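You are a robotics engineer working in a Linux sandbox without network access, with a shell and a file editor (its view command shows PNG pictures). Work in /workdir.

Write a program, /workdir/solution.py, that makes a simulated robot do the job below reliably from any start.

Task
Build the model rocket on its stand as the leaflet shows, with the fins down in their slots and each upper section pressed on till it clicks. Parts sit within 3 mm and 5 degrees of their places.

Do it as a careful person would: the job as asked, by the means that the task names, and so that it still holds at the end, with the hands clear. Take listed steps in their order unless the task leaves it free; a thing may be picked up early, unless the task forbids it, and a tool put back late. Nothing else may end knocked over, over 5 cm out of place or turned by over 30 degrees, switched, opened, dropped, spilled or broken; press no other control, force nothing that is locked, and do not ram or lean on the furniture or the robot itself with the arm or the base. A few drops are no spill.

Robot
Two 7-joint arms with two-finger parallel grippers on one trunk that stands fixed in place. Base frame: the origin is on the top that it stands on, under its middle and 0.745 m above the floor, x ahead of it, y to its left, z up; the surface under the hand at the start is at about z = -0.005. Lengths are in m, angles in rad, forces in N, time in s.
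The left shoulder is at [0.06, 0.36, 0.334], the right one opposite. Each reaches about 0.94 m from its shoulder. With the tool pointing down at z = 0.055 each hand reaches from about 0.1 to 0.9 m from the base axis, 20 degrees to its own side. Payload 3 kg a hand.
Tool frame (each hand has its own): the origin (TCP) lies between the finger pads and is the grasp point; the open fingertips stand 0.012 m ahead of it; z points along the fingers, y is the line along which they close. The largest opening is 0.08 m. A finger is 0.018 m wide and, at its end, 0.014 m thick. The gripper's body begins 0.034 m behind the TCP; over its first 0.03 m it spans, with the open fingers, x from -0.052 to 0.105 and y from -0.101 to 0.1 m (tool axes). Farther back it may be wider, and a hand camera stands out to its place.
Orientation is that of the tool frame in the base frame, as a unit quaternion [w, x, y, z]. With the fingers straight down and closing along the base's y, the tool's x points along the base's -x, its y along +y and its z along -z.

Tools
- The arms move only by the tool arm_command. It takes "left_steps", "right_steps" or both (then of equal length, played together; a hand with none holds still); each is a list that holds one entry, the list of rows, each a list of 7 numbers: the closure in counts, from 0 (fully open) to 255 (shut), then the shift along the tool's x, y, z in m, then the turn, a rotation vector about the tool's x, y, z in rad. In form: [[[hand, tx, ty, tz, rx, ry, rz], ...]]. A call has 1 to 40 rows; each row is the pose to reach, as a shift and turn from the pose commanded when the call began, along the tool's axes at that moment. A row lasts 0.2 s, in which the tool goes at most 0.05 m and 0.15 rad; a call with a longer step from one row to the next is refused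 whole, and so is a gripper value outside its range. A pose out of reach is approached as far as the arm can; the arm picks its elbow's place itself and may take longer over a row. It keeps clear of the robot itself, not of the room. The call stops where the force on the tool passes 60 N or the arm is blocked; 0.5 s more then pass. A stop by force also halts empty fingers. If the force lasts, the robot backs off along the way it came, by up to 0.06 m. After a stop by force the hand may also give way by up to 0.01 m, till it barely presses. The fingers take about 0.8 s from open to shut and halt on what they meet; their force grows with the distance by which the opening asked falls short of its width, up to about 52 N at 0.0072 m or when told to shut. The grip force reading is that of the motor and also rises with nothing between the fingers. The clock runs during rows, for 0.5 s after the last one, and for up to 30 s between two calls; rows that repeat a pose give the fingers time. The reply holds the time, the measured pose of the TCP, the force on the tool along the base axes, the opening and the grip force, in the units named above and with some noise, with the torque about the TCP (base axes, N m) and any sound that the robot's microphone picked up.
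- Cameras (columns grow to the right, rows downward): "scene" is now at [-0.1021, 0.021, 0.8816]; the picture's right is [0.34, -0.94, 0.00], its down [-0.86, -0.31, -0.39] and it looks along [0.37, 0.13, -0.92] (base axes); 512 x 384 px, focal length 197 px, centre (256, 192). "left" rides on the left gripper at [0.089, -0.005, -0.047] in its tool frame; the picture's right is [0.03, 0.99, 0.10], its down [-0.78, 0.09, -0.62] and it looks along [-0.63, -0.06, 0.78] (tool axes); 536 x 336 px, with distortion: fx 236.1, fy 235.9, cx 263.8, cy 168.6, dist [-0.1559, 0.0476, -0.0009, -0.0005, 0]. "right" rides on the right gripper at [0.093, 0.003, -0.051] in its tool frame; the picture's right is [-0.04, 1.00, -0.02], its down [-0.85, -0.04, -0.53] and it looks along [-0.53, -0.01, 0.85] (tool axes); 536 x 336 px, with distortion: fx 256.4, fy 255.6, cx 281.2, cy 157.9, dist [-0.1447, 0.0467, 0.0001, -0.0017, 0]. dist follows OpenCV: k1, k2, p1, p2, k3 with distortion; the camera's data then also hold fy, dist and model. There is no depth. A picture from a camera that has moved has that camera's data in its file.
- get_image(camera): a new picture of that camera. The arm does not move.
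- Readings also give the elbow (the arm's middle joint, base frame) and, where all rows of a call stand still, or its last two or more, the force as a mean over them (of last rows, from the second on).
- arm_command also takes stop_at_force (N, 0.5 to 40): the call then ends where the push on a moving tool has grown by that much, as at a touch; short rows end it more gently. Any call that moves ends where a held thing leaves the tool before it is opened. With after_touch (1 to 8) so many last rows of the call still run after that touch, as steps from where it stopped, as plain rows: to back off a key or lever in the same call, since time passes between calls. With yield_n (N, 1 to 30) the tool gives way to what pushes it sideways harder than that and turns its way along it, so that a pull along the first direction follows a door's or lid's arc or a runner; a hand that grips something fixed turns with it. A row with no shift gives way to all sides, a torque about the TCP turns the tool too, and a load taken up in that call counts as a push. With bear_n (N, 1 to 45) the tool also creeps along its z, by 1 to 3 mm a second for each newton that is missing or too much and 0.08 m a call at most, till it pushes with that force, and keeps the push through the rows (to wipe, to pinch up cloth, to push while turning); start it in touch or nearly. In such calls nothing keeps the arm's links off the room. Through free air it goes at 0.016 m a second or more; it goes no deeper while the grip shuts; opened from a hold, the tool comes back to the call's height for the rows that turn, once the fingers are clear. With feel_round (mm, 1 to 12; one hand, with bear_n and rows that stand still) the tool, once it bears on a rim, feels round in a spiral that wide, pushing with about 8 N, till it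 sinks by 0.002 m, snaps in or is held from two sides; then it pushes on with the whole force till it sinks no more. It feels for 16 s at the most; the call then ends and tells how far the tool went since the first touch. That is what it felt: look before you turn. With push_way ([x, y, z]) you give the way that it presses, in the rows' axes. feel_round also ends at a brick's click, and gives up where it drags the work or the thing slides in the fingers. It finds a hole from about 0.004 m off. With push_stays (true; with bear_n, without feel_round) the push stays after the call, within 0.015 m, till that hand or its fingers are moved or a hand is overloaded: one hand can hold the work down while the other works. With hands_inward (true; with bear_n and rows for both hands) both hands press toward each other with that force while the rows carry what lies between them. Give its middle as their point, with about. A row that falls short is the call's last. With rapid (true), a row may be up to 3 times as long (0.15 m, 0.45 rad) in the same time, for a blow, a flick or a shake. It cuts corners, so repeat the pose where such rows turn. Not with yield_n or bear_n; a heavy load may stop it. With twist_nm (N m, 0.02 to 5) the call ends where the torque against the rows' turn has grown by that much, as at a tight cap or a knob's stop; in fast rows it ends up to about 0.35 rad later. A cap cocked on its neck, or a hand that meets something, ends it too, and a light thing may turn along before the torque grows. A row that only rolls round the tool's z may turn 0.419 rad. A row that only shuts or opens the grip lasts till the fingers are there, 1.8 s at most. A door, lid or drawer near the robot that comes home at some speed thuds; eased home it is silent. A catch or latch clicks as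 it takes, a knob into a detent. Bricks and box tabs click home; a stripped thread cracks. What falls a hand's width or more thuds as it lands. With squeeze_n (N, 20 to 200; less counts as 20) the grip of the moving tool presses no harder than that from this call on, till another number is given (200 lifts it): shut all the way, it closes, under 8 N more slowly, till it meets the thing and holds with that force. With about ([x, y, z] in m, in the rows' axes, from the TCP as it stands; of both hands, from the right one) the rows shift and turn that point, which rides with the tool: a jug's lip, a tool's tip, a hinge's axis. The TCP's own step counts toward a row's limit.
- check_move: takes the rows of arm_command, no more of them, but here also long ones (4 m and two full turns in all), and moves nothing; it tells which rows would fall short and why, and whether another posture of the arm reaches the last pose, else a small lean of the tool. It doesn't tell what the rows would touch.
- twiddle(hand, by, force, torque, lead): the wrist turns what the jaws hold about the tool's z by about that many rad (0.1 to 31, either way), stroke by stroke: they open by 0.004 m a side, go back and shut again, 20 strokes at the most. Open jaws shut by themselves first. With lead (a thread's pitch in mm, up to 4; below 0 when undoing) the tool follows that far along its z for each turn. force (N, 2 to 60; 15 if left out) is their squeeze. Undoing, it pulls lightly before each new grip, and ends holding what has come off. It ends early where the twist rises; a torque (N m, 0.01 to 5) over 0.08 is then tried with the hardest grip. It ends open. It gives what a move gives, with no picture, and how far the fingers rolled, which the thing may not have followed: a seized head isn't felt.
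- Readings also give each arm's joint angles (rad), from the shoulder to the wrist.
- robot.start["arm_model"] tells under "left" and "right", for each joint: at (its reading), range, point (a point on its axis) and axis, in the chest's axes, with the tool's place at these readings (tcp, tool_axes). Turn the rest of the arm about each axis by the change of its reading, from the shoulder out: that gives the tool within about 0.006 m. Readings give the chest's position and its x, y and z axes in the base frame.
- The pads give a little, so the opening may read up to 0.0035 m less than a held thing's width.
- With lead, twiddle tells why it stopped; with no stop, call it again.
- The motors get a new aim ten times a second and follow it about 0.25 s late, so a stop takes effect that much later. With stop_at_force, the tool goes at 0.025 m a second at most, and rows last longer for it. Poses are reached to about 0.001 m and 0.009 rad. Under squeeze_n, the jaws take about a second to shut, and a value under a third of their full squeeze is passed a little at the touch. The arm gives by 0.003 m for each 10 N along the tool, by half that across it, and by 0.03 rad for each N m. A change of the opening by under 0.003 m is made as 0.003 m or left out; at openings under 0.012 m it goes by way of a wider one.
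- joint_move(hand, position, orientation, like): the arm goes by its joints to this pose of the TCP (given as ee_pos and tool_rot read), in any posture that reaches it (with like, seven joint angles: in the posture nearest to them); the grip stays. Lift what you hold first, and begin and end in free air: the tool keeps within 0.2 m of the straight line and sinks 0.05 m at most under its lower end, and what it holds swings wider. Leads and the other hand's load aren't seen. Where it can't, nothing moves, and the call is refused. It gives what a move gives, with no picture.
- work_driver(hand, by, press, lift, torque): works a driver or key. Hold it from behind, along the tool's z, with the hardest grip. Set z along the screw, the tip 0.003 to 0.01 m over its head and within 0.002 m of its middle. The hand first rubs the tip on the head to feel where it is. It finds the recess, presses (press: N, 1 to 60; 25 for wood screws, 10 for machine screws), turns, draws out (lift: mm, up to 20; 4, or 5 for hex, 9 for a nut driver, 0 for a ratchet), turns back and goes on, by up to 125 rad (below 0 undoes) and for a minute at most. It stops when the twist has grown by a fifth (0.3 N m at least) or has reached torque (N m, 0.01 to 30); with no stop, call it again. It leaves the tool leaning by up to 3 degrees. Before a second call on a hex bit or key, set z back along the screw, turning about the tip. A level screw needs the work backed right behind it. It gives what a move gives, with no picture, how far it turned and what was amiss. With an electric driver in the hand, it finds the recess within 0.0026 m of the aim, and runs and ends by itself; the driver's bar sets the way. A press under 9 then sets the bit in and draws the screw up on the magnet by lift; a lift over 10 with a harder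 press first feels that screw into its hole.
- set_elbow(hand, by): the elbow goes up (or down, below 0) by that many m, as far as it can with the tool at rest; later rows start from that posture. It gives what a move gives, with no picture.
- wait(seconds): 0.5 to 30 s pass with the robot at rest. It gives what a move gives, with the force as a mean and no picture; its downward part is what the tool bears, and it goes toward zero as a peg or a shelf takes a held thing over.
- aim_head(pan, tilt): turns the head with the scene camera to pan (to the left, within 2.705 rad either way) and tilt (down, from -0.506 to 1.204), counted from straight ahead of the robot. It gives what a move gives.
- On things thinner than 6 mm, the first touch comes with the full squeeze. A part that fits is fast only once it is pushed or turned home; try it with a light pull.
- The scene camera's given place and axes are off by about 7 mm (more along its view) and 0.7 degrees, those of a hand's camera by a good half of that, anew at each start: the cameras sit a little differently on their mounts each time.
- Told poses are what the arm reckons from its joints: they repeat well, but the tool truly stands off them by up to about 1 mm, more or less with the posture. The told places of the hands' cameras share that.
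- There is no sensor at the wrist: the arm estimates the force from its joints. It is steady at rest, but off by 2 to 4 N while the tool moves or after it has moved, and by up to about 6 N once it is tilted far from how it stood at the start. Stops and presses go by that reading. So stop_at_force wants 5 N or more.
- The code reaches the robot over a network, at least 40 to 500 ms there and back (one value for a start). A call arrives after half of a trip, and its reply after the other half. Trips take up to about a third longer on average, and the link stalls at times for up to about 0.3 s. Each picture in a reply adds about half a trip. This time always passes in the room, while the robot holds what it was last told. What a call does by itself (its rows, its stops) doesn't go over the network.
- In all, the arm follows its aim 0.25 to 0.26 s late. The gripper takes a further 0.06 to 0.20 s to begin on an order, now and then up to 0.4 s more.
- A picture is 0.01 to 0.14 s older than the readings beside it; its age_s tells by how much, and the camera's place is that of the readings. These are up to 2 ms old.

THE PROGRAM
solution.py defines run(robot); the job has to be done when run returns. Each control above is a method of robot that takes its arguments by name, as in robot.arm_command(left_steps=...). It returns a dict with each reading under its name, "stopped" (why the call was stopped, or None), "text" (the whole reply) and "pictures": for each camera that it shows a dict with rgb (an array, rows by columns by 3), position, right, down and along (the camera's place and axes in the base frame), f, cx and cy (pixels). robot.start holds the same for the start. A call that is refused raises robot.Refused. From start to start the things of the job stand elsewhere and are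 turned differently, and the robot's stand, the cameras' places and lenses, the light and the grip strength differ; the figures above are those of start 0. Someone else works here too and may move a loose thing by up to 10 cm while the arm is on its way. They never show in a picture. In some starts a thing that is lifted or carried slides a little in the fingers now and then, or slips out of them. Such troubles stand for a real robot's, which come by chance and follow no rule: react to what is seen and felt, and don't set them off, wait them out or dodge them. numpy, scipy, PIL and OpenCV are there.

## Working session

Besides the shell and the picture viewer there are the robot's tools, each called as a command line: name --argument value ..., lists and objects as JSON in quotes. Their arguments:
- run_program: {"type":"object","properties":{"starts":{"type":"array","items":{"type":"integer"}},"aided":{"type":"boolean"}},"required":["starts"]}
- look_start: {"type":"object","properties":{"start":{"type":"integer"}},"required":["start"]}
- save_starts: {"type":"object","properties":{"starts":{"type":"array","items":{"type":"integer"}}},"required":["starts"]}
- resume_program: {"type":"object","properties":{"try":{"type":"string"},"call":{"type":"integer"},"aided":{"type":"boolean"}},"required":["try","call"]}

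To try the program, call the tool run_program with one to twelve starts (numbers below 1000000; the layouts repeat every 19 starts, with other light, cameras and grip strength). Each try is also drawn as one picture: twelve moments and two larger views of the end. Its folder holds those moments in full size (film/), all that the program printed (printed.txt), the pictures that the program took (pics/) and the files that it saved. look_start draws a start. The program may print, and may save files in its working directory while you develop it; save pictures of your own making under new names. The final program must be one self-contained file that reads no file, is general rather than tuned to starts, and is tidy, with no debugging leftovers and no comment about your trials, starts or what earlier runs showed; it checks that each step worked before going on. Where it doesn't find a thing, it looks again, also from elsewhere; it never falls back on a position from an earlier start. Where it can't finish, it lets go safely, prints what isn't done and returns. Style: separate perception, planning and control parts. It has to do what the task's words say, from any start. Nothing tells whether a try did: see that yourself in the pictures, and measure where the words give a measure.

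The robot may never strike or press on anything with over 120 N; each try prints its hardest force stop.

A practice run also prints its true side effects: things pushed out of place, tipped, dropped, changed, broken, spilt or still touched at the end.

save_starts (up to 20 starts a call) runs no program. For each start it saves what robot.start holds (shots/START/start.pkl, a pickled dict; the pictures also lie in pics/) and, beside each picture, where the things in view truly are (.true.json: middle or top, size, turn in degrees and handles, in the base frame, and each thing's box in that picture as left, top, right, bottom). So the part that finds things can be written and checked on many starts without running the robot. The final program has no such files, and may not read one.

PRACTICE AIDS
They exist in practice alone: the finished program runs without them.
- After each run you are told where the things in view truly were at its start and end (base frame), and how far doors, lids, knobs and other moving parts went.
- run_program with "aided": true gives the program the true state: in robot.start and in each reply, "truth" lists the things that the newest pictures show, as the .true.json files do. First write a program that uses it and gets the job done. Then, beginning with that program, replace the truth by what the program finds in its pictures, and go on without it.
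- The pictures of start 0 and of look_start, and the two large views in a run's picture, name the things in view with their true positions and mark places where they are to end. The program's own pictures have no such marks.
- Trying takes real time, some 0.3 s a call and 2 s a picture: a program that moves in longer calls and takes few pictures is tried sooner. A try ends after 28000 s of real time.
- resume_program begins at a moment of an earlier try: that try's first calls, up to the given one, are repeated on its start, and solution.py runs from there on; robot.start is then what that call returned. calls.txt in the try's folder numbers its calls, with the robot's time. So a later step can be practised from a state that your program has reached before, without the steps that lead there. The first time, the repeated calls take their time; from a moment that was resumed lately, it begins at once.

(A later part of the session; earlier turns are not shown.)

View /workdir/v/m0.png

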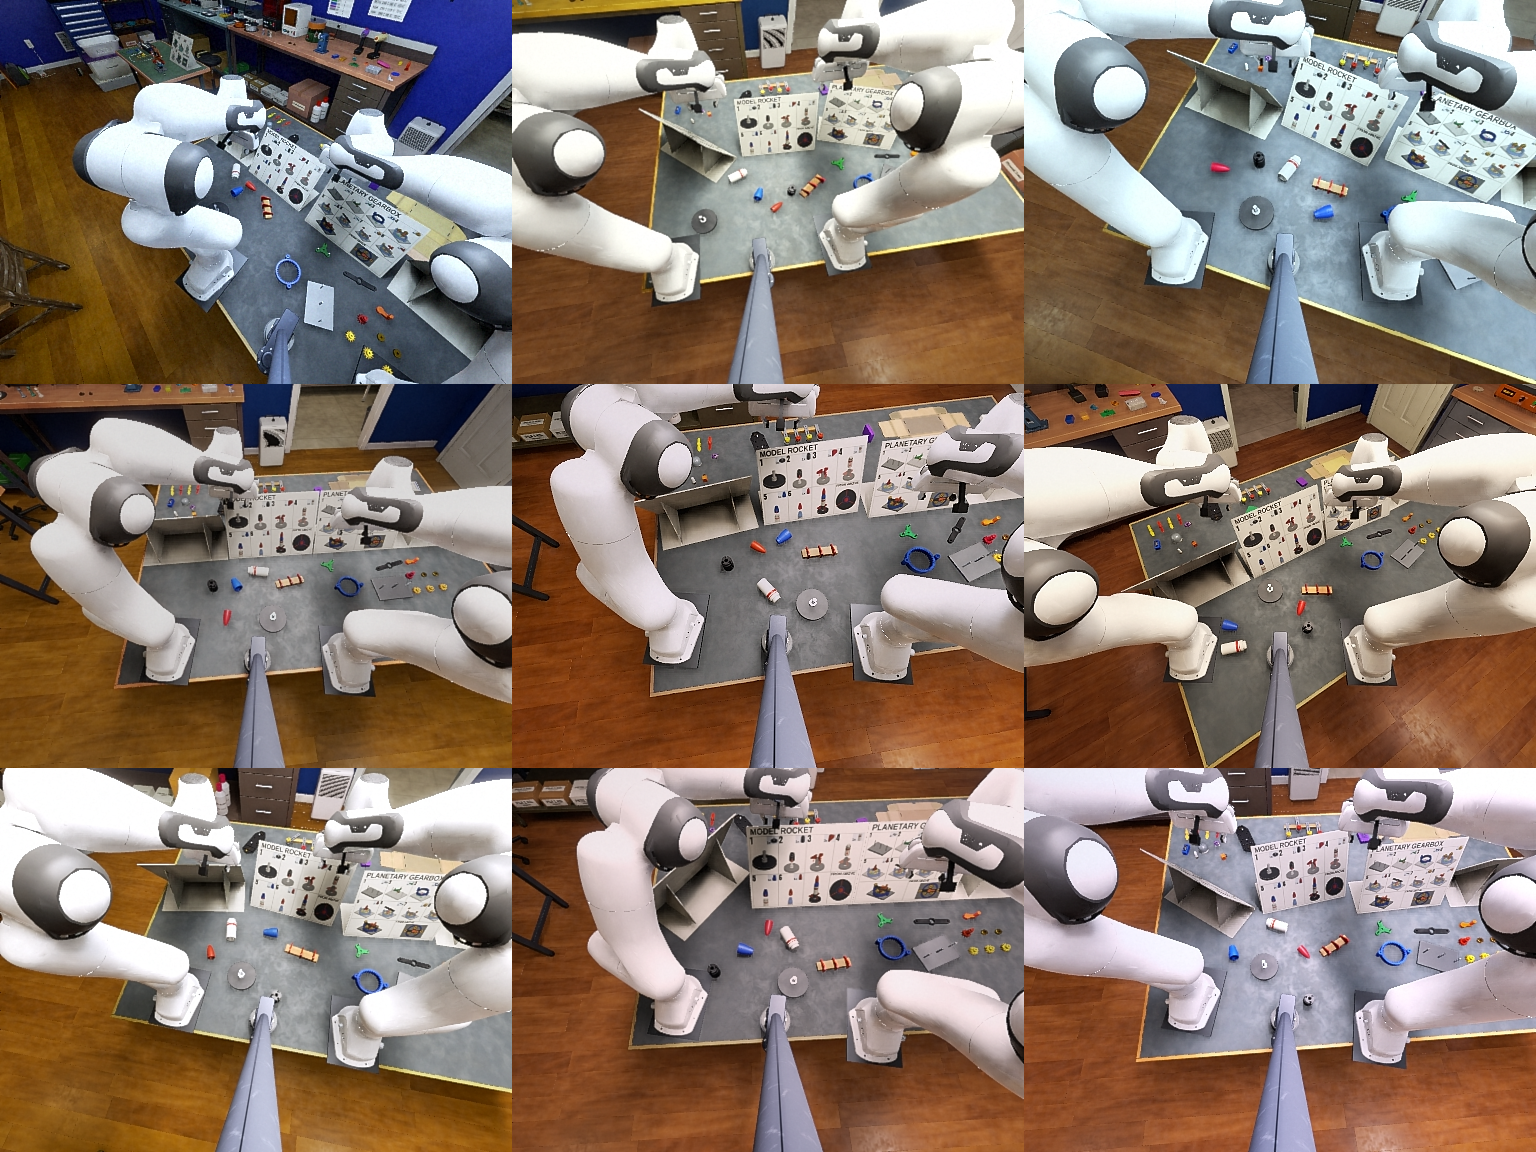

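View /workdir/v/m1.png

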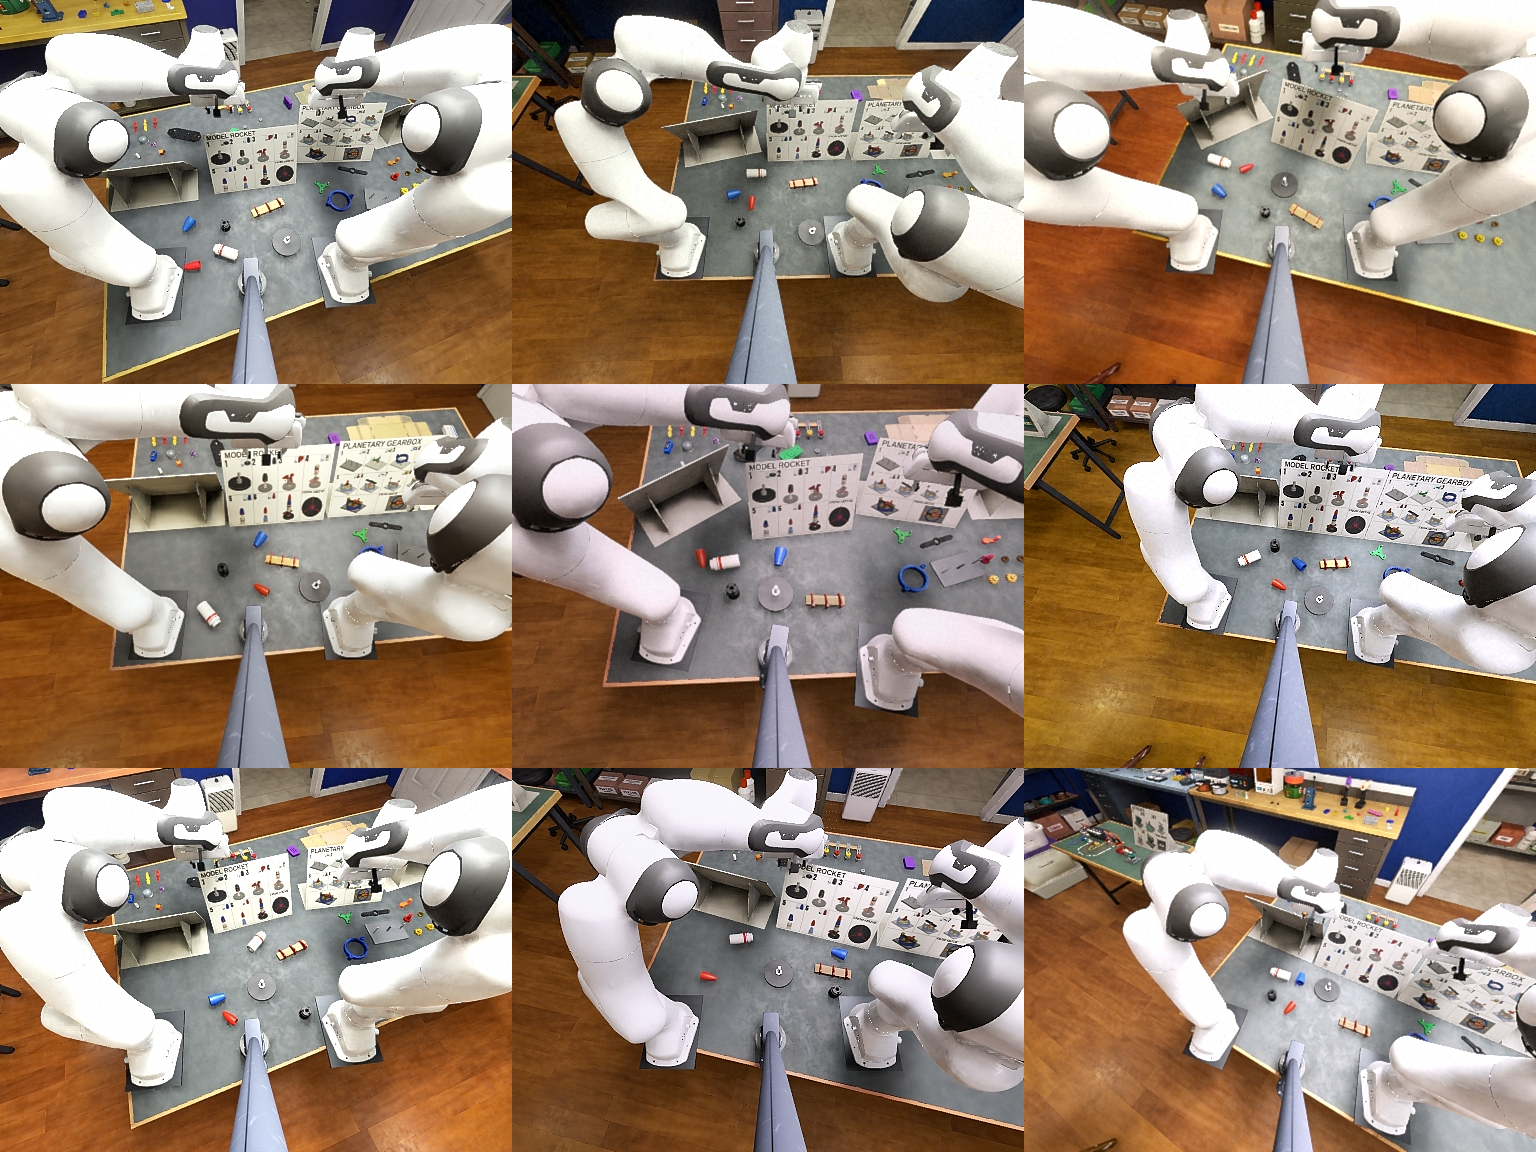

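```bash
cd /workdir; cat > t2.py <<'E'
import json,pickle
N={'rocket stand':'S','fin can':'C','body tube':'T','payload bay':'P','nose cone':'N','fin holder':'H'}
for s in range(19):
    o={}
    L=[]
    for t in json.load(open(f'shots/{s}/pics/000_scene.true.json'))['things']:
        if t['name'] in N: o[N[t['name']]]=t
    print(s,'sc%.3f'%(o['S']['size'][0]/.12),' '.join(f"{k}({o[k]['centre'][0]:.2f},{o[k]['centre'][1]:.2f},{o[k]['yaw']:.0f},t{o[k]['tilt']})" for k in 'SCTPNH' if k in o))
E
python3 t2.py
```

```text
0 sc0.958 S(0.24,0.09,-99,t0) C(0.31,0.25,119,t0) T(0.11,0.19,-9,t90) P(0.37,0.06,-77,t100) N(0.37,0.15,31,t94) H(0.36,-0.06,-105,t0)
1 sc1.050 S(0.25,0.54,13,t0) C(0.29,0.75,-65,t0) T(0.53,0.64,-146,t90) P(0.42,0.54,-9,t100) N(0.50,0.50,-99,t94) H(0.43,0.35,-138,t0)
2 sc0.958 S(0.21,0.24,-12,t0) C(0.29,-0.19,-7,t0) T(0.42,0.06,-69,t90) P(0.30,-0.03,-23,t100) N(0.23,-0.11,-57,t94) H(0.31,-0.29,-53,t0)
3 sc1.050 S(0.17,0.11,-85,t0) C(0.37,0.12,-165,t0) T(0.35,-0.00,-31,t90) P(0.18,-0.13,107,t100) N(0.34,0.26,-94,t94) H(0.28,-0.16,-105,t0)
4 sc1.017 S(0.18,-0.06,-62,t0) C(0.31,0.23,-29,t0) T(0.41,0.02,87,t90) P(0.33,0.12,31,t100) N(0.17,0.14,177,t94) H(0.36,-0.14,-74,t0)
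5 sc0.983 S(0.15,-0.12,-5,t0) C(0.28,0.21,155,t0) T(0.18,0.04,-135,t90) P(0.41,-0.00,132,t100) N(0.36,0.09,-119,t94)
6 sc0.992 S(0.28,0.05,-7,t0) C(0.11,-0.12,28,t0) T(0.03,0.19,-78,t90) P(0.11,0.21,-100,t100) N(0.20,-0.09,162,t94) H(0.29,-0.17,-89,t0)
7 sc1.042 S(0.17,0.13,64,t0) C(0.10,-0.03,128,t0) T(0.37,0.22,12,t90) P(0.39,0.04,93,t100) N(0.25,0.29,25,t94) H(0.32,-0.11,-100,t0)
8 sc0.992 S(0.15,-0.05,75,t0) C(0.15,0.25,-160,t0) T(0.33,-0.02,-145,t90) P(0.26,0.15,-95,t100) N(0.37,0.07,178,t94) H(0.24,-0.20,-74,t0)
9 sc0.950 S(0.20,0.11,-106,t0) C(0.09,-0.08,-14,t0) T(0.39,0.09,79,t90) P(0.24,0.25,24,t100) N(0.28,-0.04,-131,t94) H(0.34,-0.17,-49,t0)
10 sc0.983 S(0.15,-0.15,49,t0) C(0.23,0.10,73,t0) T(0.12,0.10,67,t90) P(0.25,0.26,144,t100) N(0.08,0.23,96,t94)
11 sc0.975 S(0.09,-0.20,-20,t0) C(0.13,0.12,-172,t0) T(0.38,0.05,-89,t90) P(0.27,0.15,-68,t100) N(0.22,0.07,175,t94) H(0.33,-0.18,-82,t0)
12 sc1.025 S(0.28,-0.00,72,t0) C(0.15,0.07,-164,t0) T(0.39,0.30,-107,t90) P(0.24,0.28,-128,t100) N(0.36,0.17,-58,t94)
13 sc1.025 S(0.17,-0.24,-1,t0) C(0.24,0.12,112,t0) T(0.06,0.17,-139,t90) P(0.38,-0.03,148,t100) N(0.16,-0.03,55,t94) H(0.28,-0.12,-99,t0)
14 sc1.058 S(0.20,0.04,-155,t0) C(0.18,0.18,-123,t0) T(0.28,0.23,111,t90) P(0.34,0.04,177,t100) N(0.28,0.32,-155,t94)
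15 sc1.067 S(0.12,-0.12,-1,t0) C(0.34,0.12,18,t0) T(0.26,0.23,126,t90) P(0.28,-0.01,53,t100) N(0.16,0.06,-111,t94) H(0.31,-0.18,-76,t0)
16 sc1.000 S(0.22,-0.05,-119,t0) C(0.09,-0.20,-2,t0) T(0.44,-0.06,-42,t90) P(0.19,0.13,-71,t100) N(0.11,0.09,46,t94)
17 sc0.967 S(0.25,-0.03,41,t0) C(0.17,-0.24,97,t0) T(0.40,0.12,-82,t90) P(0.33,-0.28,62,t100) N(0.23,0.24,-103,t94) H(0.26,-0.24,-101,t0)
18 sc1.050 S(0.38,-0.07,180,t0) C(0.26,0.17,34,t0) T(0.39,0.17,87,t90) P(0.40,0.07,3,t100) N(0.22,0.08,156,t94) H(0.23,-0.23,-94,t0)
```

```bash
cd /workdir; mkdir -p dev; cat > dev/lib0.py <<'E'
import numpy as np, cv2, pickle
from scipy.spatial.transform import Rotation as Rot
def q2R(q): return Rot.from_quat([q[1],q[2],q[3],q[0]]).as_matrix()
def R2q(R):
    q=Rot.from_matrix(R).as_quat(); return [q[3],q[0],q[1],q[2]]
def unit(v):
    v=np.asarray(v,float); return v/np.linalg.norm(v)
class Arm:
    def __init__(s,robot,side):
        s.r=robot; s.side=side; s.grip=0
        s.last=robot.start
        s.p=np.array(robot.start[side+'_ee_pos']); s.R=q2R(robot.start[side+'_tool_rot'])
        pic=robot.start['pictures'].get(side)
        if pic is None: pic=robot.get_image(camera=side)['pictures'][side]
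        s.cp=s.R.T@(pic['position']-s.p); s.cR=s.R.T@np.stack([pic['right'],pic['down'],pic['along']],1)
    def rows(s,way,step=0.045,turn=0.14):
        rows=[];p0,R0=s.p,s.R
        for p,R in way:
            rv=Rot.from_matrix(R0.T@R).as_rotvec()
            n=max(1,int(np.ceil(max(np.linalg.norm(p-p0)/step,np.linalg.norm(rv)/turn))))
            for i in range(1,n+1):
                rows.append((p0+(p-p0)*i/n,R0@Rot.from_rotvec(rv*i/n).as_matrix()))
            p0,R0=p,R
        return rows
    def go(s,*way,step=0.045,hold=0,**kw):
        way=[(np.asarray(p,float),R) for p,R in way]
        rows=s.rows(way,step); rows+=[rows[-1]]*hold
        while rows:
            ch,rows=rows[:40],rows[40:]
            st=[[s.grip]+list(map(float,s.R.T@(p-s.p)))+list(map(float,Rot.from_matrix(s.R.T@R).as_rotvec())) for p,R in ch]
            r=s.r.arm_command(**{s.side+'_steps':[st]},**kw)
            s.last=r
            s.p,s.R=ch[-1]
            mp=np.array(r[s.side+'_ee_pos'])
            if r['stopped'] or np.linalg.norm(mp-s.p)>0.01:
                print('STOP',r['stopped'],s.p,mp); print(r['text'])
                s.p=mp; s.R=q2R(r[s.side+'_tool_rot']); break
        return r
    def campose(s,target,along,dist,down):
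        z=unit(along); x=unit(np.cross(down,z)); y=np.cross(z,x)
        Rc=np.stack([x,y,z],1); R=Rc@s.cR.T
        U,_,V=np.linalg.svd(R); R=U@V
        return np.asarray(target)-z*dist-R@s.cp,R
E
cat dev/lib0.py > solution.py; cat >> solution.py <<'E'
def run(robot):
    L=Arm(robot,'left');R=Arm(robot,'right')
    print([k for k in dir(robot) if not k.startswith('_')])
    r=R.go((R.p+[0,0,0.06],R.R),([0.4,-0.22,0.33],R.R))
    print(r['text']); print(r.keys(), r['pictures'].keys())
    r=L.go(([0.4,0.3,0.33],L.R))
    for y,z,d in ((0,0.12,0.26),(0.095,0.15,0.17),(-0.095,0.15,0.17),(-0.095,0.06,0.17),(0.095,0.06,0.17)):
        x=0.559+(z-0.12)*0.6
        r=R.go(R.campose([x,y,z],[0.75,0,-0.66],d,[0,0,1]))
        print(R.p)
        r=robot.get_image(camera='right')
    print(r['text']); print(r.keys())
    r=robot.check_move(right_steps=[[[0,0.3,0,0,0,0,0],[0,0.5,0,0,0,0,0],[0,0.5,0,0,0,1.5,0]]])
    print(r)
E
```

```text
(no output)
```

run_program --starts '[0]' --aided true

```text
start 0: the program ran to its end; ended at 13 s after 13 calls; force stops 0; side effects: none; picture: runs/002_start0/film.png
truly, at the start (base frame, m): rocket stand middle [0.243, 0.085, 0.029], turned -99.0 degrees; fin can middle [0.314, 0.251, 0.023], turned 119.0 degrees; rocket fin middle [0.368, -0.014, 0.021], turned -15.0 degrees; body tube middle [0.107, 0.194, 0.015], turned -9.0 degrees; payload bay middle [0.369, 0.06, 0.013], turned -77.0 degrees; nose cone middle [0.371, 0.148, 0.008], turned 31.0 degrees; leaflet middle [0.568, 0.413, 0.117], turned 85.0 degrees; leaflet middle [0.559, -0.007, 0.117], turned -94.0 degrees; leaflet middle [0.479, -0.475, 0.117], turned -95.0 degrees; deck nut middle [0.731, -0.201, 0.002], turned 125.0 degrees;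 fin holder middle [0.356, -0.063, 0.003], turned -105.0 degrees; deck nut middle [0.81, -0.222, 0.002], turned 63.0 degrees; planet carrier middle [0.334, -0.424, 0.007], turned -124.0 degrees; flight camera middle [0.779, 0.348, 0.006], turned 16.0 degrees
truly, at the end (base frame, m): rocket stand middle [0.243, 0.085, 0.029], turned -99.0 degrees; fin can middle [0.314, 0.251, 0.023], turned 119.0 degrees; rocket fin middle [0.368, -0.014, 0.021], turned -15.0 degrees; body tube middle [0.107, 0.194, 0.015], turned -9.0 degrees; payload bay middle [0.369, 0.06, 0.013], turned -77.0 degrees; nose cone middle [0.371, 0.148, 0.008], turned 31.0 degrees; leaflet middle [0.559, -0.007, 0.117], turned -94.0 degrees; fin holder middle [0.356, -0.063, 0.003], turned -105.0 degrees; leaflet middle [0.568, 0.413, 0.117], turned 85.0 degrees; flight camera middle [0.779, 0.348, 0.006], turned 16.0 degrees; flight board middle [0.854, 0.292, 0.0], turned 109.0 degrees
ht joints allow a turn about the tool's z of", 'chest position', 'chest axes', 'head pan, tilt', 'truth', 'pictures']) dict_keys([])
[ 0.46718075 -0.00072767  0.27001249]
[0.55274497 0.09427233 0.24055598]
[ 0.55274497 -0.09572767  0.24055598]
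[ 0.49874497 -0.09572767  0.15055598]
[0.49874497 0.09427233 0.15055598]
taken
dict_keys(['stopped', 'text', 'taken', 'truth', 'pictures'])
{'stopped': None, 'text': "right hand would fall short: row 2, 3 (row 2: the arm would meet the robot's body; short by 0.104 m and 0.0 rad; no clear posture reaches the last pose from here; it does with the tool turned by [-0.07, 0.192, 0.175] rad about the base axes)", 'right hand would fall short': "row 2, 3 (row 2: the arm would meet the robot's body; short by 0.104 m and 0.0 rad; no clear posture reaches the last pose from here; it does with the tool turned by [-0.07, 0.192, 0.175] rad about the base axes)", 'truth': [{'name': 'rocket stand', 'centre': [0.243, 0.085, 0.029], 'size': [0.115, 0.115, 0.069], 'yaw': -99.0, 'tilt': 0, 'foot_top_z': [-0.005, 0.063]}, {'name': 'fin can', 'centre': [0.314, 0.251, 0.023], 'size': [0.04, 0.04, 0.056], 'yaw': 119.0, 'tilt': 0, 'foot_top_z': [-0.005, 0.051]}, {'name': 'rocket fin', 'centre': [0.368, -0.014, 0.021], 'size': [0.048, 0.007, 0.038], 'yaw': -15.0, 'tilt': 0, 'foot_top_z': [0.002, 0.041]}, {'name': 'body tube', 'centre': [0.107, 0.194, 0.015], 'size': [0.04, 0.04, 0.093], 'yaw': -9.0, 'tilt': 90, 'foot_top_z': [-0.005, 0.035]}, {'name': 'payload bay', 'centre': [0.369, 0.06, 0.013], 'size': [0.04, 0.04, 0.058], 'yaw': -77.0, 'tilt': 100, 'foot_top_z': [-0.012, 0.038]}, {'name': 'nose cone', 'centre': [0.371, 0.148, 0.008], 'size': [0.031, 0.031, 0.063], 'yaw': 31.0, 'tilt': 94, 'foot_top_z': [-0.009, 0.026]}, {'name': 'leaflet', 'centre': [0.559, -0.007, 0.117], 'size': [0.389, 0.178, 0.246], 'yaw': -94.0, 'tilt': 0, 'foot_top_z': [-0.005, 0.24]}, {'name': 'fin holder', 'centre': [0.356, -0.063, 0.003], 'size': [0.139, 0.034, 0.017], 'yaw': -105.0, 'tilt': 0, 'foot_top_z': [-0.005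, 0.012]}, {'name': 'leaflet', 'centre': [0.568, 0.413, 0.117], 'size': [0.389, 0.178, 0.246], 'yaw': 85.0, 'tilt': 0, 'foot_top_z': [-0.005, 0.24]}, {'name': 'flight camera', 'centre': [0.779, 0.348, 0.006], 'size': [0.021, 0.03, 0.023], 'yaw': 16.0, 'tilt': 0, 'foot_top_z': [-0.005, 0.017]}, {'name': 'flight board', 'centre': [0.854, 0.292, 0.0], 'size': [0.026, 0.026, 0.01], 'yaw': 109.0, 'tilt': 0, 'foot_top_z': [-0.005, 0.005]}], 'pictures': {}}
```

```bash
cd /workdir; ls runs/002_start0 runs/002_start0/pics runs/002_start0/film; head -c 2200 runs/002_start0/printed.txt; cut -c1-200 runs/002_start0/calls.txt
cat > dev/mont.py <<'E'
import sys,glob
from PIL import Image,ImageDraw
out=sys.argv[1]; cols=int(sys.argv[2]); sc=float(sys.argv[3]); fs=sys.argv[4:]
ims=[Image.open(f).convert('RGB') for f in fs]
ims=[i.resize((int(i.width*sc),int(i.height*sc)),Image.BICUBIC) for i in ims]
w=max(i.width for i in ims);h=max(i.height for i in ims)
m=Image.new('RGB',(w*cols,h*((len(ims)+cols-1)//cols)))
for k,i in enumerate(ims):
    ImageDraw.Draw(i).text((2,2),'/'.join(fs[k].split('/')[-3:]).replace('/pics','').replace('.png',''),fill=(255,255,0))
    m.paste(i,((k%cols)*w,(k//cols)*h))
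m.save(out)
E
python3 dev/mont.py v/a.png 2 1.4 $(ls runs/002_start0/pics/*right.png | tail -5)
```

```text
runs/002_start0:
calls.txt
film
film.png
pics
printed.txt
solution.py

runs/002_start0/film:
00_0s.png
01_0s.png
02_6s.png
03_6s.png
04_6s.png
05_6s.png
06_12s.png
07_12s.png
08_12s.png
09_12s.png
10_13s.png
11_13s.png

runs/002_start0/pics:
000_left.json
000_left.png
000_right.json
000_right.png
000_scene.json
000_scene.png
004_right.json
004_right.png
007_right.json
007_right.png
009_right.json
009_right.png
011_right.json
011_right.png
014_right.json
014_right.png
['Refused', 'start']
time_s: 1.9
left_ee_pos: [0.4741, 0.2964, 0.3083]
left_tool_rot: [0.0, 0.001, 1.0, 0.001]
left_ft_force: [0.6, -0.5, 0.0]
left_wrist_torque: [0.11, 0.06, -0.02]
left_width: 0.0799
left_grasp_force: 0.0
left_joint angles: [0.045, -0.363, 0.103, 2.519, 0.042, 0.984, 0.117]
left_elbow: [0.0241, 0.3531, 0.6589]
right_ee_pos: [0.3996, -0.2204, 0.3293]
right_tool_rot: [0.001, 0.0, 1.0, 0.0]
right_ft_force: [0.8, -0.3, 0.1]
right_wrist_torque: [0.11, -0.02, -0.06]
right_width: 0.0799
right_grasp_force: 0.1
right_joint angles: [0.225, -0.567, 0.154, 2.623, 0.094, 1.08, 0.311]
right_elbow: [-0.041, -0.3701, 0.6438]
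right joints allow a turn about the tool's z of: [2.269, -5.061]
chest position: [-0.0002, 0.0002, 0.3341]
chest axes: [[1.0, -0.0001, 0.0], [0.0001, 1.0, 0.0], [0.0, 0.0, 1.0]]
head pan, tilt: [0.347, 1.166]
dict_keys(['stopped', 'text', 'time_s', 'left_ee_pos', 'left_tool_rot', 'left_ft_force', 'left_wrist_torque', 'left_width', 'left_grasp_force', 'left_joint angles', 'left_elbow', 'right_ee_pos', 'right_tool_rot', 'right_ft_force', 'right_wrist_torque', 'right_width', 'right_grasp_force', 'right_joint angles', 'right_elbow', "right joints allow a turn about the tool's z of", 'chest position', 'chest axes', 'head pan, tilt', 'truth', 'pictures']) dict_keys([])
[ 0.46718075 -0.00072767  0.27001249]
[0.55274497 0.09427233 0.24055598]
[ 0.55274497 -0.09572767  0.24055598]
[ 0.49874497 -0.09572767  0.15055598]
[0.49874497 0.09427233 0.15055598]
taken
dict_keys(['stopped', 'text', 'taken', 'truth', 'pictures'])
{'stopped': None, 'text': "right hand would fall short: row 2, 3 (row 2: the arm would meet the robot's body; short by 0.104 m and 0.0 rad; no clear posture reaches the last pose from here; it does with the tool turned by [-0.07, 0.192, 0.175] rad about the base axes)", 'right hand would fall short': "row 2, 3 (row 2: the arm would meet the robot's body; short by 0.104 m and 0.0 rad; no clear posture reaches the last pose from here; it does with the tool turned by [-0.07, 0.192, 0.175] rad about the base axes)", 'truth': [{'name': 'rocket stand', 'centre': [0.243, 0.085, 0.029], 'size': [0.115, 0.115, 0.069], 'yaw': -99.0, 'tilt': 0, 1 1.9 s arm_command
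2 2.9 s arm_command
3 4.7 s arm_command
4 4.8 s get_image
5 6.1 s arm_command
6 6.2 s get_image
7 8.6 s arm_command
8 8.7 s get_image
9 10.7 s arm_command
10 10.8 s get_image
11 12.4 s arm_command
12 12.5 s get_image
13 12.7 s check_move
```

View /workdir/v/a.png

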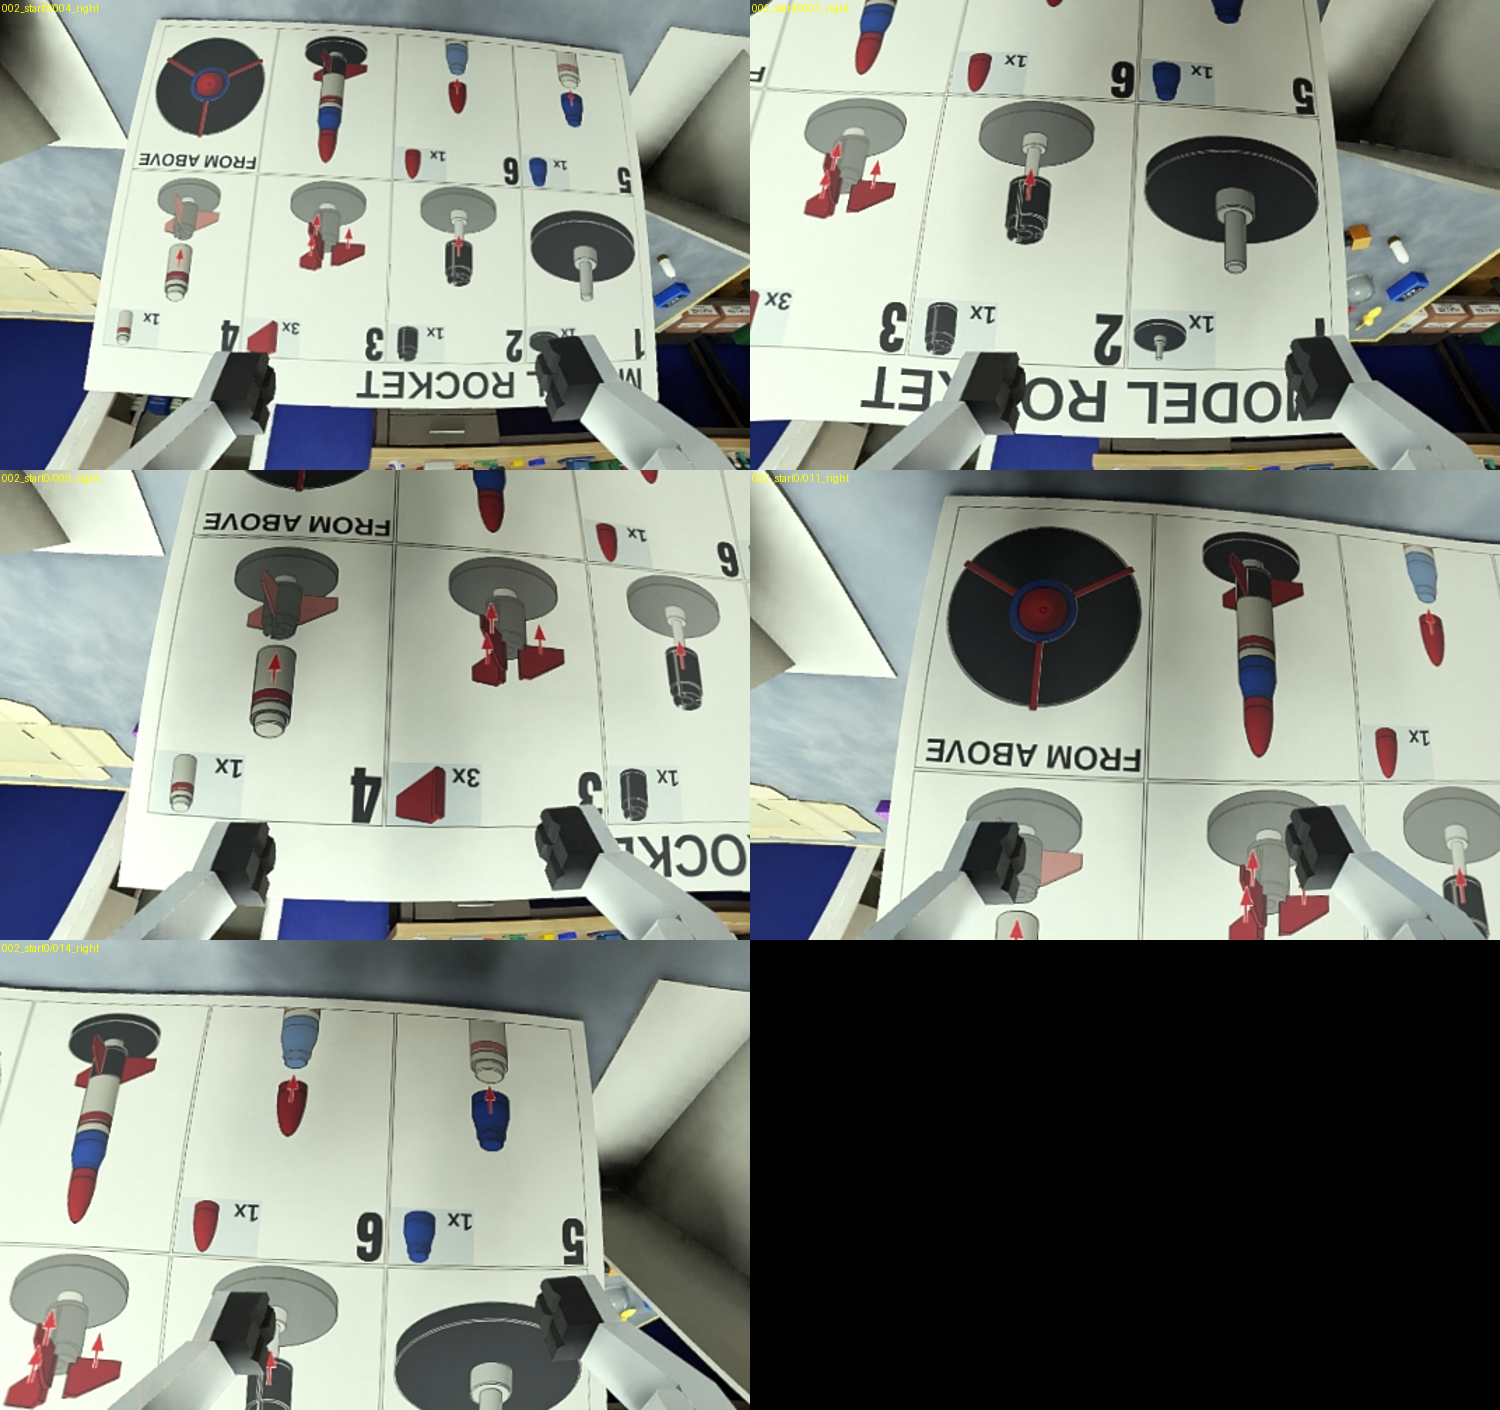

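View /workdir/runs/002_start0/film.png

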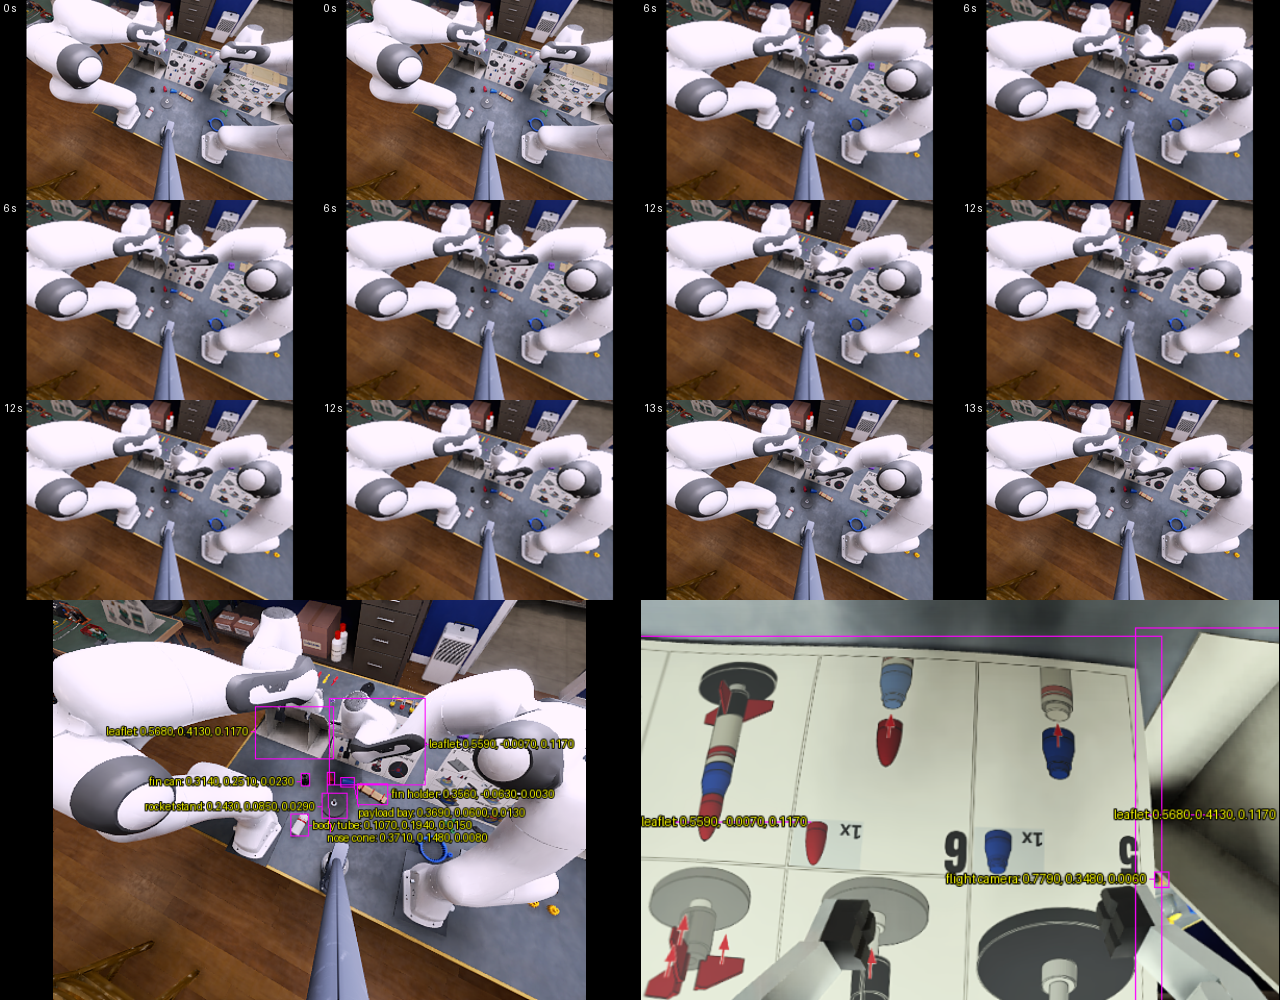

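```bash
cd /workdir; cat dev/lib0.py > solution.py; cat >> solution.py <<'E'
def down(yaw): return Rot.from_euler('z',yaw).as_matrix()@np.diag([-1.,1,-1])
def run(robot):
    L=Arm(robot,'left');R=Arm(robot,'right')
    T={}
    for t in robot.start['truth']: T.setdefault(t['name'],t)
    data=[]
    def snap(A,tag):
        r=robot.get_image(camera=A.side); data.append(dict(tag=tag,side=A.side,pic=r['pictures'][A.side],read={k:v for k,v in A.last.items() if k!='pictures'},truth=r['truth']))
    L.go(([0.5,0.2,0.33],L.R),([0.4,0.4,0.33],L.R))
    R.go(([0.35,-0.25,0.33],R.R))
    for name,z in (('fin can',0.08),('fin holder',0.08),('nose cone',0.08),('payload bay',0.075),('body tube',0.075)):
        c=np.array(T[name]['centre'])
        for yaw in (1.2,0,-1.4,-2.9):
            Rr=down(yaw); p=c+Rr[:,0]*0.045; p[2]=z
            R.go((R.p*[1,1,0]+[0,0,max(R.p[2],0.12)],R.R),(p+[0,0,0.04],Rr),(p,Rr),hold=1)
            snap(R,name)
    R.go((R.p*[1,1,0]+[0,0,0.3],R.R),([0.35,-0.35,0.33],down(0)))
    for name,z in (('rocket stand',0.1),):
        c=np.array(T[name]['centre'])
        L.go(([0.33,0.2,0.33],down(0)))
        for yaw in (0,-1.4,-2.9):
            Rr=down(yaw); p=c+Rr[:,0]*0.03; p[2]=z
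            L.go((L.p*[1,1,0]+[0,0,max(L.p[2],0.12)],L.R),(p+[0,0,0.04],Rr),(p,Rr),hold=1)
            snap(L,name)
    pickle.dump(data,open('data.pkl','wb'))
E
```

```text
(no output)
```

run_program --starts '[2]' --aided true

```text
start 2: the program ran to its end; ended at 77 s after 50 calls; force stops 0; side effects: qc leaflet was pushed out of place; picture: runs/003_start2/film.png
truly, at the start (base frame, m): rocket stand middle [0.212, 0.236, 0.033], turned -12.0 degrees; fin can middle [0.292, -0.188, 0.026], turned -7.0 degrees; rocket fin middle [0.276, -0.252, 0.025], turned 37.0 degrees; rocket fin middle [0.307, -0.292, 0.025], turned 37.0 degrees; rocket fin middle [0.33, -0.338, 0.025], turned 39.0 degrees; body tube middle [0.421, 0.059, 0.018], turned -69.0 degrees; payload bay middle [0.304, -0.031, 0.016], turned -23.0 degrees; nose cone middle [0.227, -0.107, 0.012], turned -57.0 degrees; leaflet middle [0.604, 0.263, 0.122], turned 49.0 degrees; leaflet middle [0.623, -0.173, 0.122], turned -93.0 degrees; leaflet middle [0.606, -0.613, 0.122], turned -109.0 degrees; planet carrier middle [0.419, -0.476, 0.011], turned -140.0 degrees; stub antenna middle [0.83, 0.29, 0.014], turned 93.0 degrees; flight camera middle [0.877, 0.191, 0.008], turned 101.0 degrees; fin holder middle [0.308, -0.291, 0.007], turned -53.0 degrees
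truly, at the end (base frame, m): rocket stand middle [0.212, 0.236, 0.033], turned -12.0 degrees; fin can middle [0.292, -0.188, 0.026], turned -7.0 degrees; body tube middle [0.421, 0.059, 0.018], turned -69.0 degrees; payload bay middle [0.304, -0.031, 0.016], turned -23.0 degrees; nose cone middle [0.227, -0.107, 0.012], turned -57.0 degrees; leaflet middle [0.65, 0.231, 0.122], turned 65.0 degrees; leaflet middle [0.625, -0.181, 0.122], turned -93.0 degrees
2]
right_tool_rot: [0.001, 0.8, 0.6, 0.0]
right_ft_force: [-0.8, 1.0, -2.5]
right_wrist_torque: [-0.19, 0.02, -0.01]
right_width: 0.0799
right_grasp_force: 0.1
right_joint angles: [-1.147, -0.981, 1.927, 2.011, 1.115, 1.047, 2.072]
right_elbow: [0.016, -0.074, 0.4859]
left joints allow a turn about the tool's z of: [0.0, -2.443]
chest position: [-0.0001, 0.0001, 0.3339]
chest axes: [[1.0, 0.0, 0.0], [0.0, 1.0, 0.0], [0.0, 0.0, 1.0]]
head pan, tilt: [-0.164, 1.14]
STOP None [0.20690099 0.26556349 0.1       ] [0.3592 0.2835 0.3297]
time_s: 74.7
left_ee_pos: [0.3592, 0.2835, 0.3297]
left_tool_rot: [0.0, 0.0, 1.0, 0.0]
left_ft_force: [0.3, -1.4, -0.5]
left_wrist_torque: [0.03, -0.07, -0.04]
left_width: 0.0799
left_grasp_force: 0.1
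left_joint angles: [0.243, -0.78, 0.007, 2.768, 0.005, 1.154, 0.246]
left_elbow: [-0.0989, 0.399, 0.6168]
left hand out of reach, approached as far as the arm can: row 2 (row 2: the arm would meet the other arm; short by 0.024 m and 0.14 rad)
right_ee_pos: [0.4288, 0.0927, 0.1192]
right_tool_rot: [0.001, 0.8, 0.6, 0.0]
right_ft_force: [-0.7, 1.1, -2.4]
right_wrist_torque: [-0.19, 0.03, -0.01]
right_width: 0.0799
right_grasp_force: 0.1
right_joint angles: [-1.147, -0.981, 1.927, 2.011, 1.115, 1.047, 2.072]
right_elbow: [0.016, -0.074, 0.4859]
left joints allow a turn about the tool's z of: [0.0, -2.443]
chest position: [-0.0001, 0.0001, 0.3339]
chest axes: [[1.0, 0.0, 0.0], [0.0, 1.0, 0.0], [0.0, 0.0, 1.0]]
head pan, tilt: [-0.164, 1.14]
STOP None [0.24112874 0.24317748 0.1       ] [0.3592 0.2835 0.3297]
time_s: 76.3
left_ee_pos: [0.3592, 0.2835, 0.3297]
left_tool_rot: [0.0, 0.0, 1.0, 0.0]
left_ft_force: [0.0, -1.5, -0.3]
left_wrist_torque: [0.05, -0.11, -0.04]
left_width: 0.0799
left_grasp_force: 0.1
left_joint angles: [0.243, -0.78, 0.007, 2.768, 0.005, 1.154, 0.246]
left_elbow: [-0.0989, 0.399, 0.6168]
left hand out of reach, approached as far as the arm can: row 2 (row 2: the arm would meet the other arm; short by 0.011 m and 0.14 rad)
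right_ee_pos: [0.4288, 0.0927, 0.1192]
right_tool_rot: [0.001, 0.8, 0.6, 0.0]
right_ft_force: [-0.6, 0.9, -2.4]
right_wrist_torque: [-0.18, 0.04, -0.01]
right_width: 0.0799
right_grasp_force: 0.1
right_joint angles: [-1.147, -0.981, 1.927, 2.011, 1.115, 1.047, 2.072]
right_elbow: [0.016, -0.074, 0.4859]
left joints allow a turn about the tool's z of: [0.0, -2.443]
chest position: [-0.0001, 0.0001, 0.3339]
chest axes: [[1.0, 0.0, 0.0], [0.0, 1.0, 0.0], [0.0, 0.0, 1.0]]
head pan, tilt: [-0.164, 1.14]
```

```bash
cd /workdir; grep -E "STOP|out of reach|stopped" runs/003_start2/printed.txt | cut -c1-220; ls runs/003_start2; cat > t3.py <<'E'
import pickle,numpy as np,cv2,sys
D=pickle.load(open(sys.argv[1],'rb'))
def proj(p,X):
    R=np.stack([p['right'],p['down'],p['along']]); K=np.array([[p['f'],0,p['cx']],[0,p['fy'],p['cy']],[0,0,1]])
    return cv2.projectPoints((np.atleast_2d(X)-p['position'])@R.T,np.zeros(3),np.zeros(3),K,p['dist'])[0][:,0]
tiles=[]
for d in D:
    c=[t for t in d['truth'] if t['name']==d['tag']]
    if not c: continue
    u=proj(d['pic'],np.array(c[0]['centre']))[0]
    w=160 if d['tag']!='fin holder' else 320
    if d['tag']=='body tube': w=240
    im=cv2.getRectSubPix(d['pic']['rgb'],(w,w),(round(u[0]),round(u[1])))
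    tiles.append(cv2.resize(im,(400,400),interpolation=cv2.INTER_CUBIC))
tiles=tiles[:20]
while len(tiles)%4: tiles.append(tiles[0]*0)
m=np.vstack([np.hstack(tiles[i:i+4]) for i in range(0,len(tiles),4)])
cv2.imwrite('v/a.png',m[:,:,::-1])
E
python3 t3.py runs/003_start2/data.pkl
```

```text
STOP None [ 0.2756939  -0.22994176  0.08      ] [ 0.2841 -0.2317  0.141 ]
right hand out of reach, approached as far as the arm can: row 10 (row 10: joint 2, 4 at its end (1 is at the shoulder); short by 0.022 m and 0.122 rad)
STOP None [ 0.247 -0.188  0.08 ] [ 0.2746 -0.2169  0.1338]
right hand out of reach, approached as far as the arm can: row 4 (row 4: joint 4 at its end (1 is at the shoulder); short by 0.005 m and 0.07 rad)
STOP None [ 0.33569312 -0.17723378  0.08      ] [ 0.3153 -0.1637  0.12  ]
right hand out of reach, approached as far as the arm can: row 9 (row 9: joint 7 at its end (1 is at the shoulder); short by 0.007 m and 0.175 rad)
STOP None [ 0.2916939  -0.33294176  0.08      ] [ 0.3153 -0.1637  0.12  ]
right hand out of reach, approached as far as the arm can: row 2 (row 2: joint 7 at its end (1 is at the shoulder); short by 0.009 m and 0.14 rad)
STOP None [ 0.263 -0.291  0.08 ] [ 0.2873 -0.2354  0.1204]
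right hand out of reach, approached as far as the arm can: row 11 (row 11: joint 4 at its end (1 is at the shoulder); short by 0.004 m and 0.035 rad)
STOP None [ 0.35169312 -0.28023378  0.08      ] [ 0.3054 -0.2497  0.1192]
right hand out of reach, approached as far as the arm can: row 3 (row 3: the arm would meet the robot's body; short by 0.005 m and 0.122 rad)
STOP None [ 0.2106939  -0.14894176  0.08      ] [ 0.2718 -0.2114  0.1202]
right hand out of reach, approached as far as the arm can: row 9 (row 9: joint 4 at its end (1 is at the shoulder); short by 0.005 m and 0.07 rad)
STOP None [ 0.27069312 -0.09623378  0.08      ] [ 0.2393 -0.0759  0.1196]
right hand out of reach, approached as far as the arm can: row 6 (row 6: joint 7 at its end (1 is at the shoulder); short by 0.004 m and 0.105 rad)
STOP None [ 0.2876939  -0.07294176  0.075     ] [ 0.2394 -0.0758  0.1206]
right hand out of reach, approached as far as the arm can: row 2 (row 2: joint 7 at its end (1 is at the shoulder); short by 0.002 m and 0.14 rad)
STOP None [ 0.259 -0.031  0.075] [ 0.2589 -0.0308  0.1136]
right hand out of reach, approached as far as the arm can: row 17 (row 17: the arm would meet the robot's body; short by 0.039 m and 0.0 rad)
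STOP None [ 0.34769312 -0.02023378  0.075     ] [0.3137 0.0019 0.1189]
right hand out of reach, approached as far as the arm can: row 6 (row 6: the arm would meet the robot's body; short by 0.007 m and 0.157 rad)
STOP None [0.46469312 0.06976622 0.075     ] [0.4288 0.0924 0.1182]
right hand out of reach, approached as far as the arm can: row 5 (row 5: the arm would meet the robot's body; short by 0.004 m and 0.087 rad)
STOP None [ 0.35 -0.35  0.33] [0.4287 0.0927 0.1192]
right hand out of reach, approached as far as the arm can: row 1 (row 1: the arm would meet the robot's body; short by 0.035 m and 0.0 rad)
STOP None [0.33 0.2  0.33] [0.359  0.2835 0.3295]
left hand out of reach, approached as far as the arm can: row 3 (row 3: the arm would meet the other arm; short by 0.004 m and 0.0 rad)
STOP None [0.182 0.236 0.1  ] [0.3592 0.2835 0.3297]
left hand out of reach, approached as far as the arm can: row 2 (row 2: the arm would meet the other arm; short by 0.044 m and 0.0 rad)
STOP None [0.20690099 0.26556349 0.1       ] [0.3592 0.2835 0.3297]
left hand out of reach, approached as far as the arm can: row 2 (row 2: the arm would meet the other arm; short by 0.024 m and 0.14 rad)
STOP None [0.24112874 0.24317748 0.1       ] [0.3592 0.2835 0.3297]
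left hand out of reach, approached as far as the arm can: row 2 (row 2: the arm would meet the other arm; short by 0.011 m and 0.14 rad)
calls.txt
data.pkl
film
film.png
pics
printed.txt
solution.py
```

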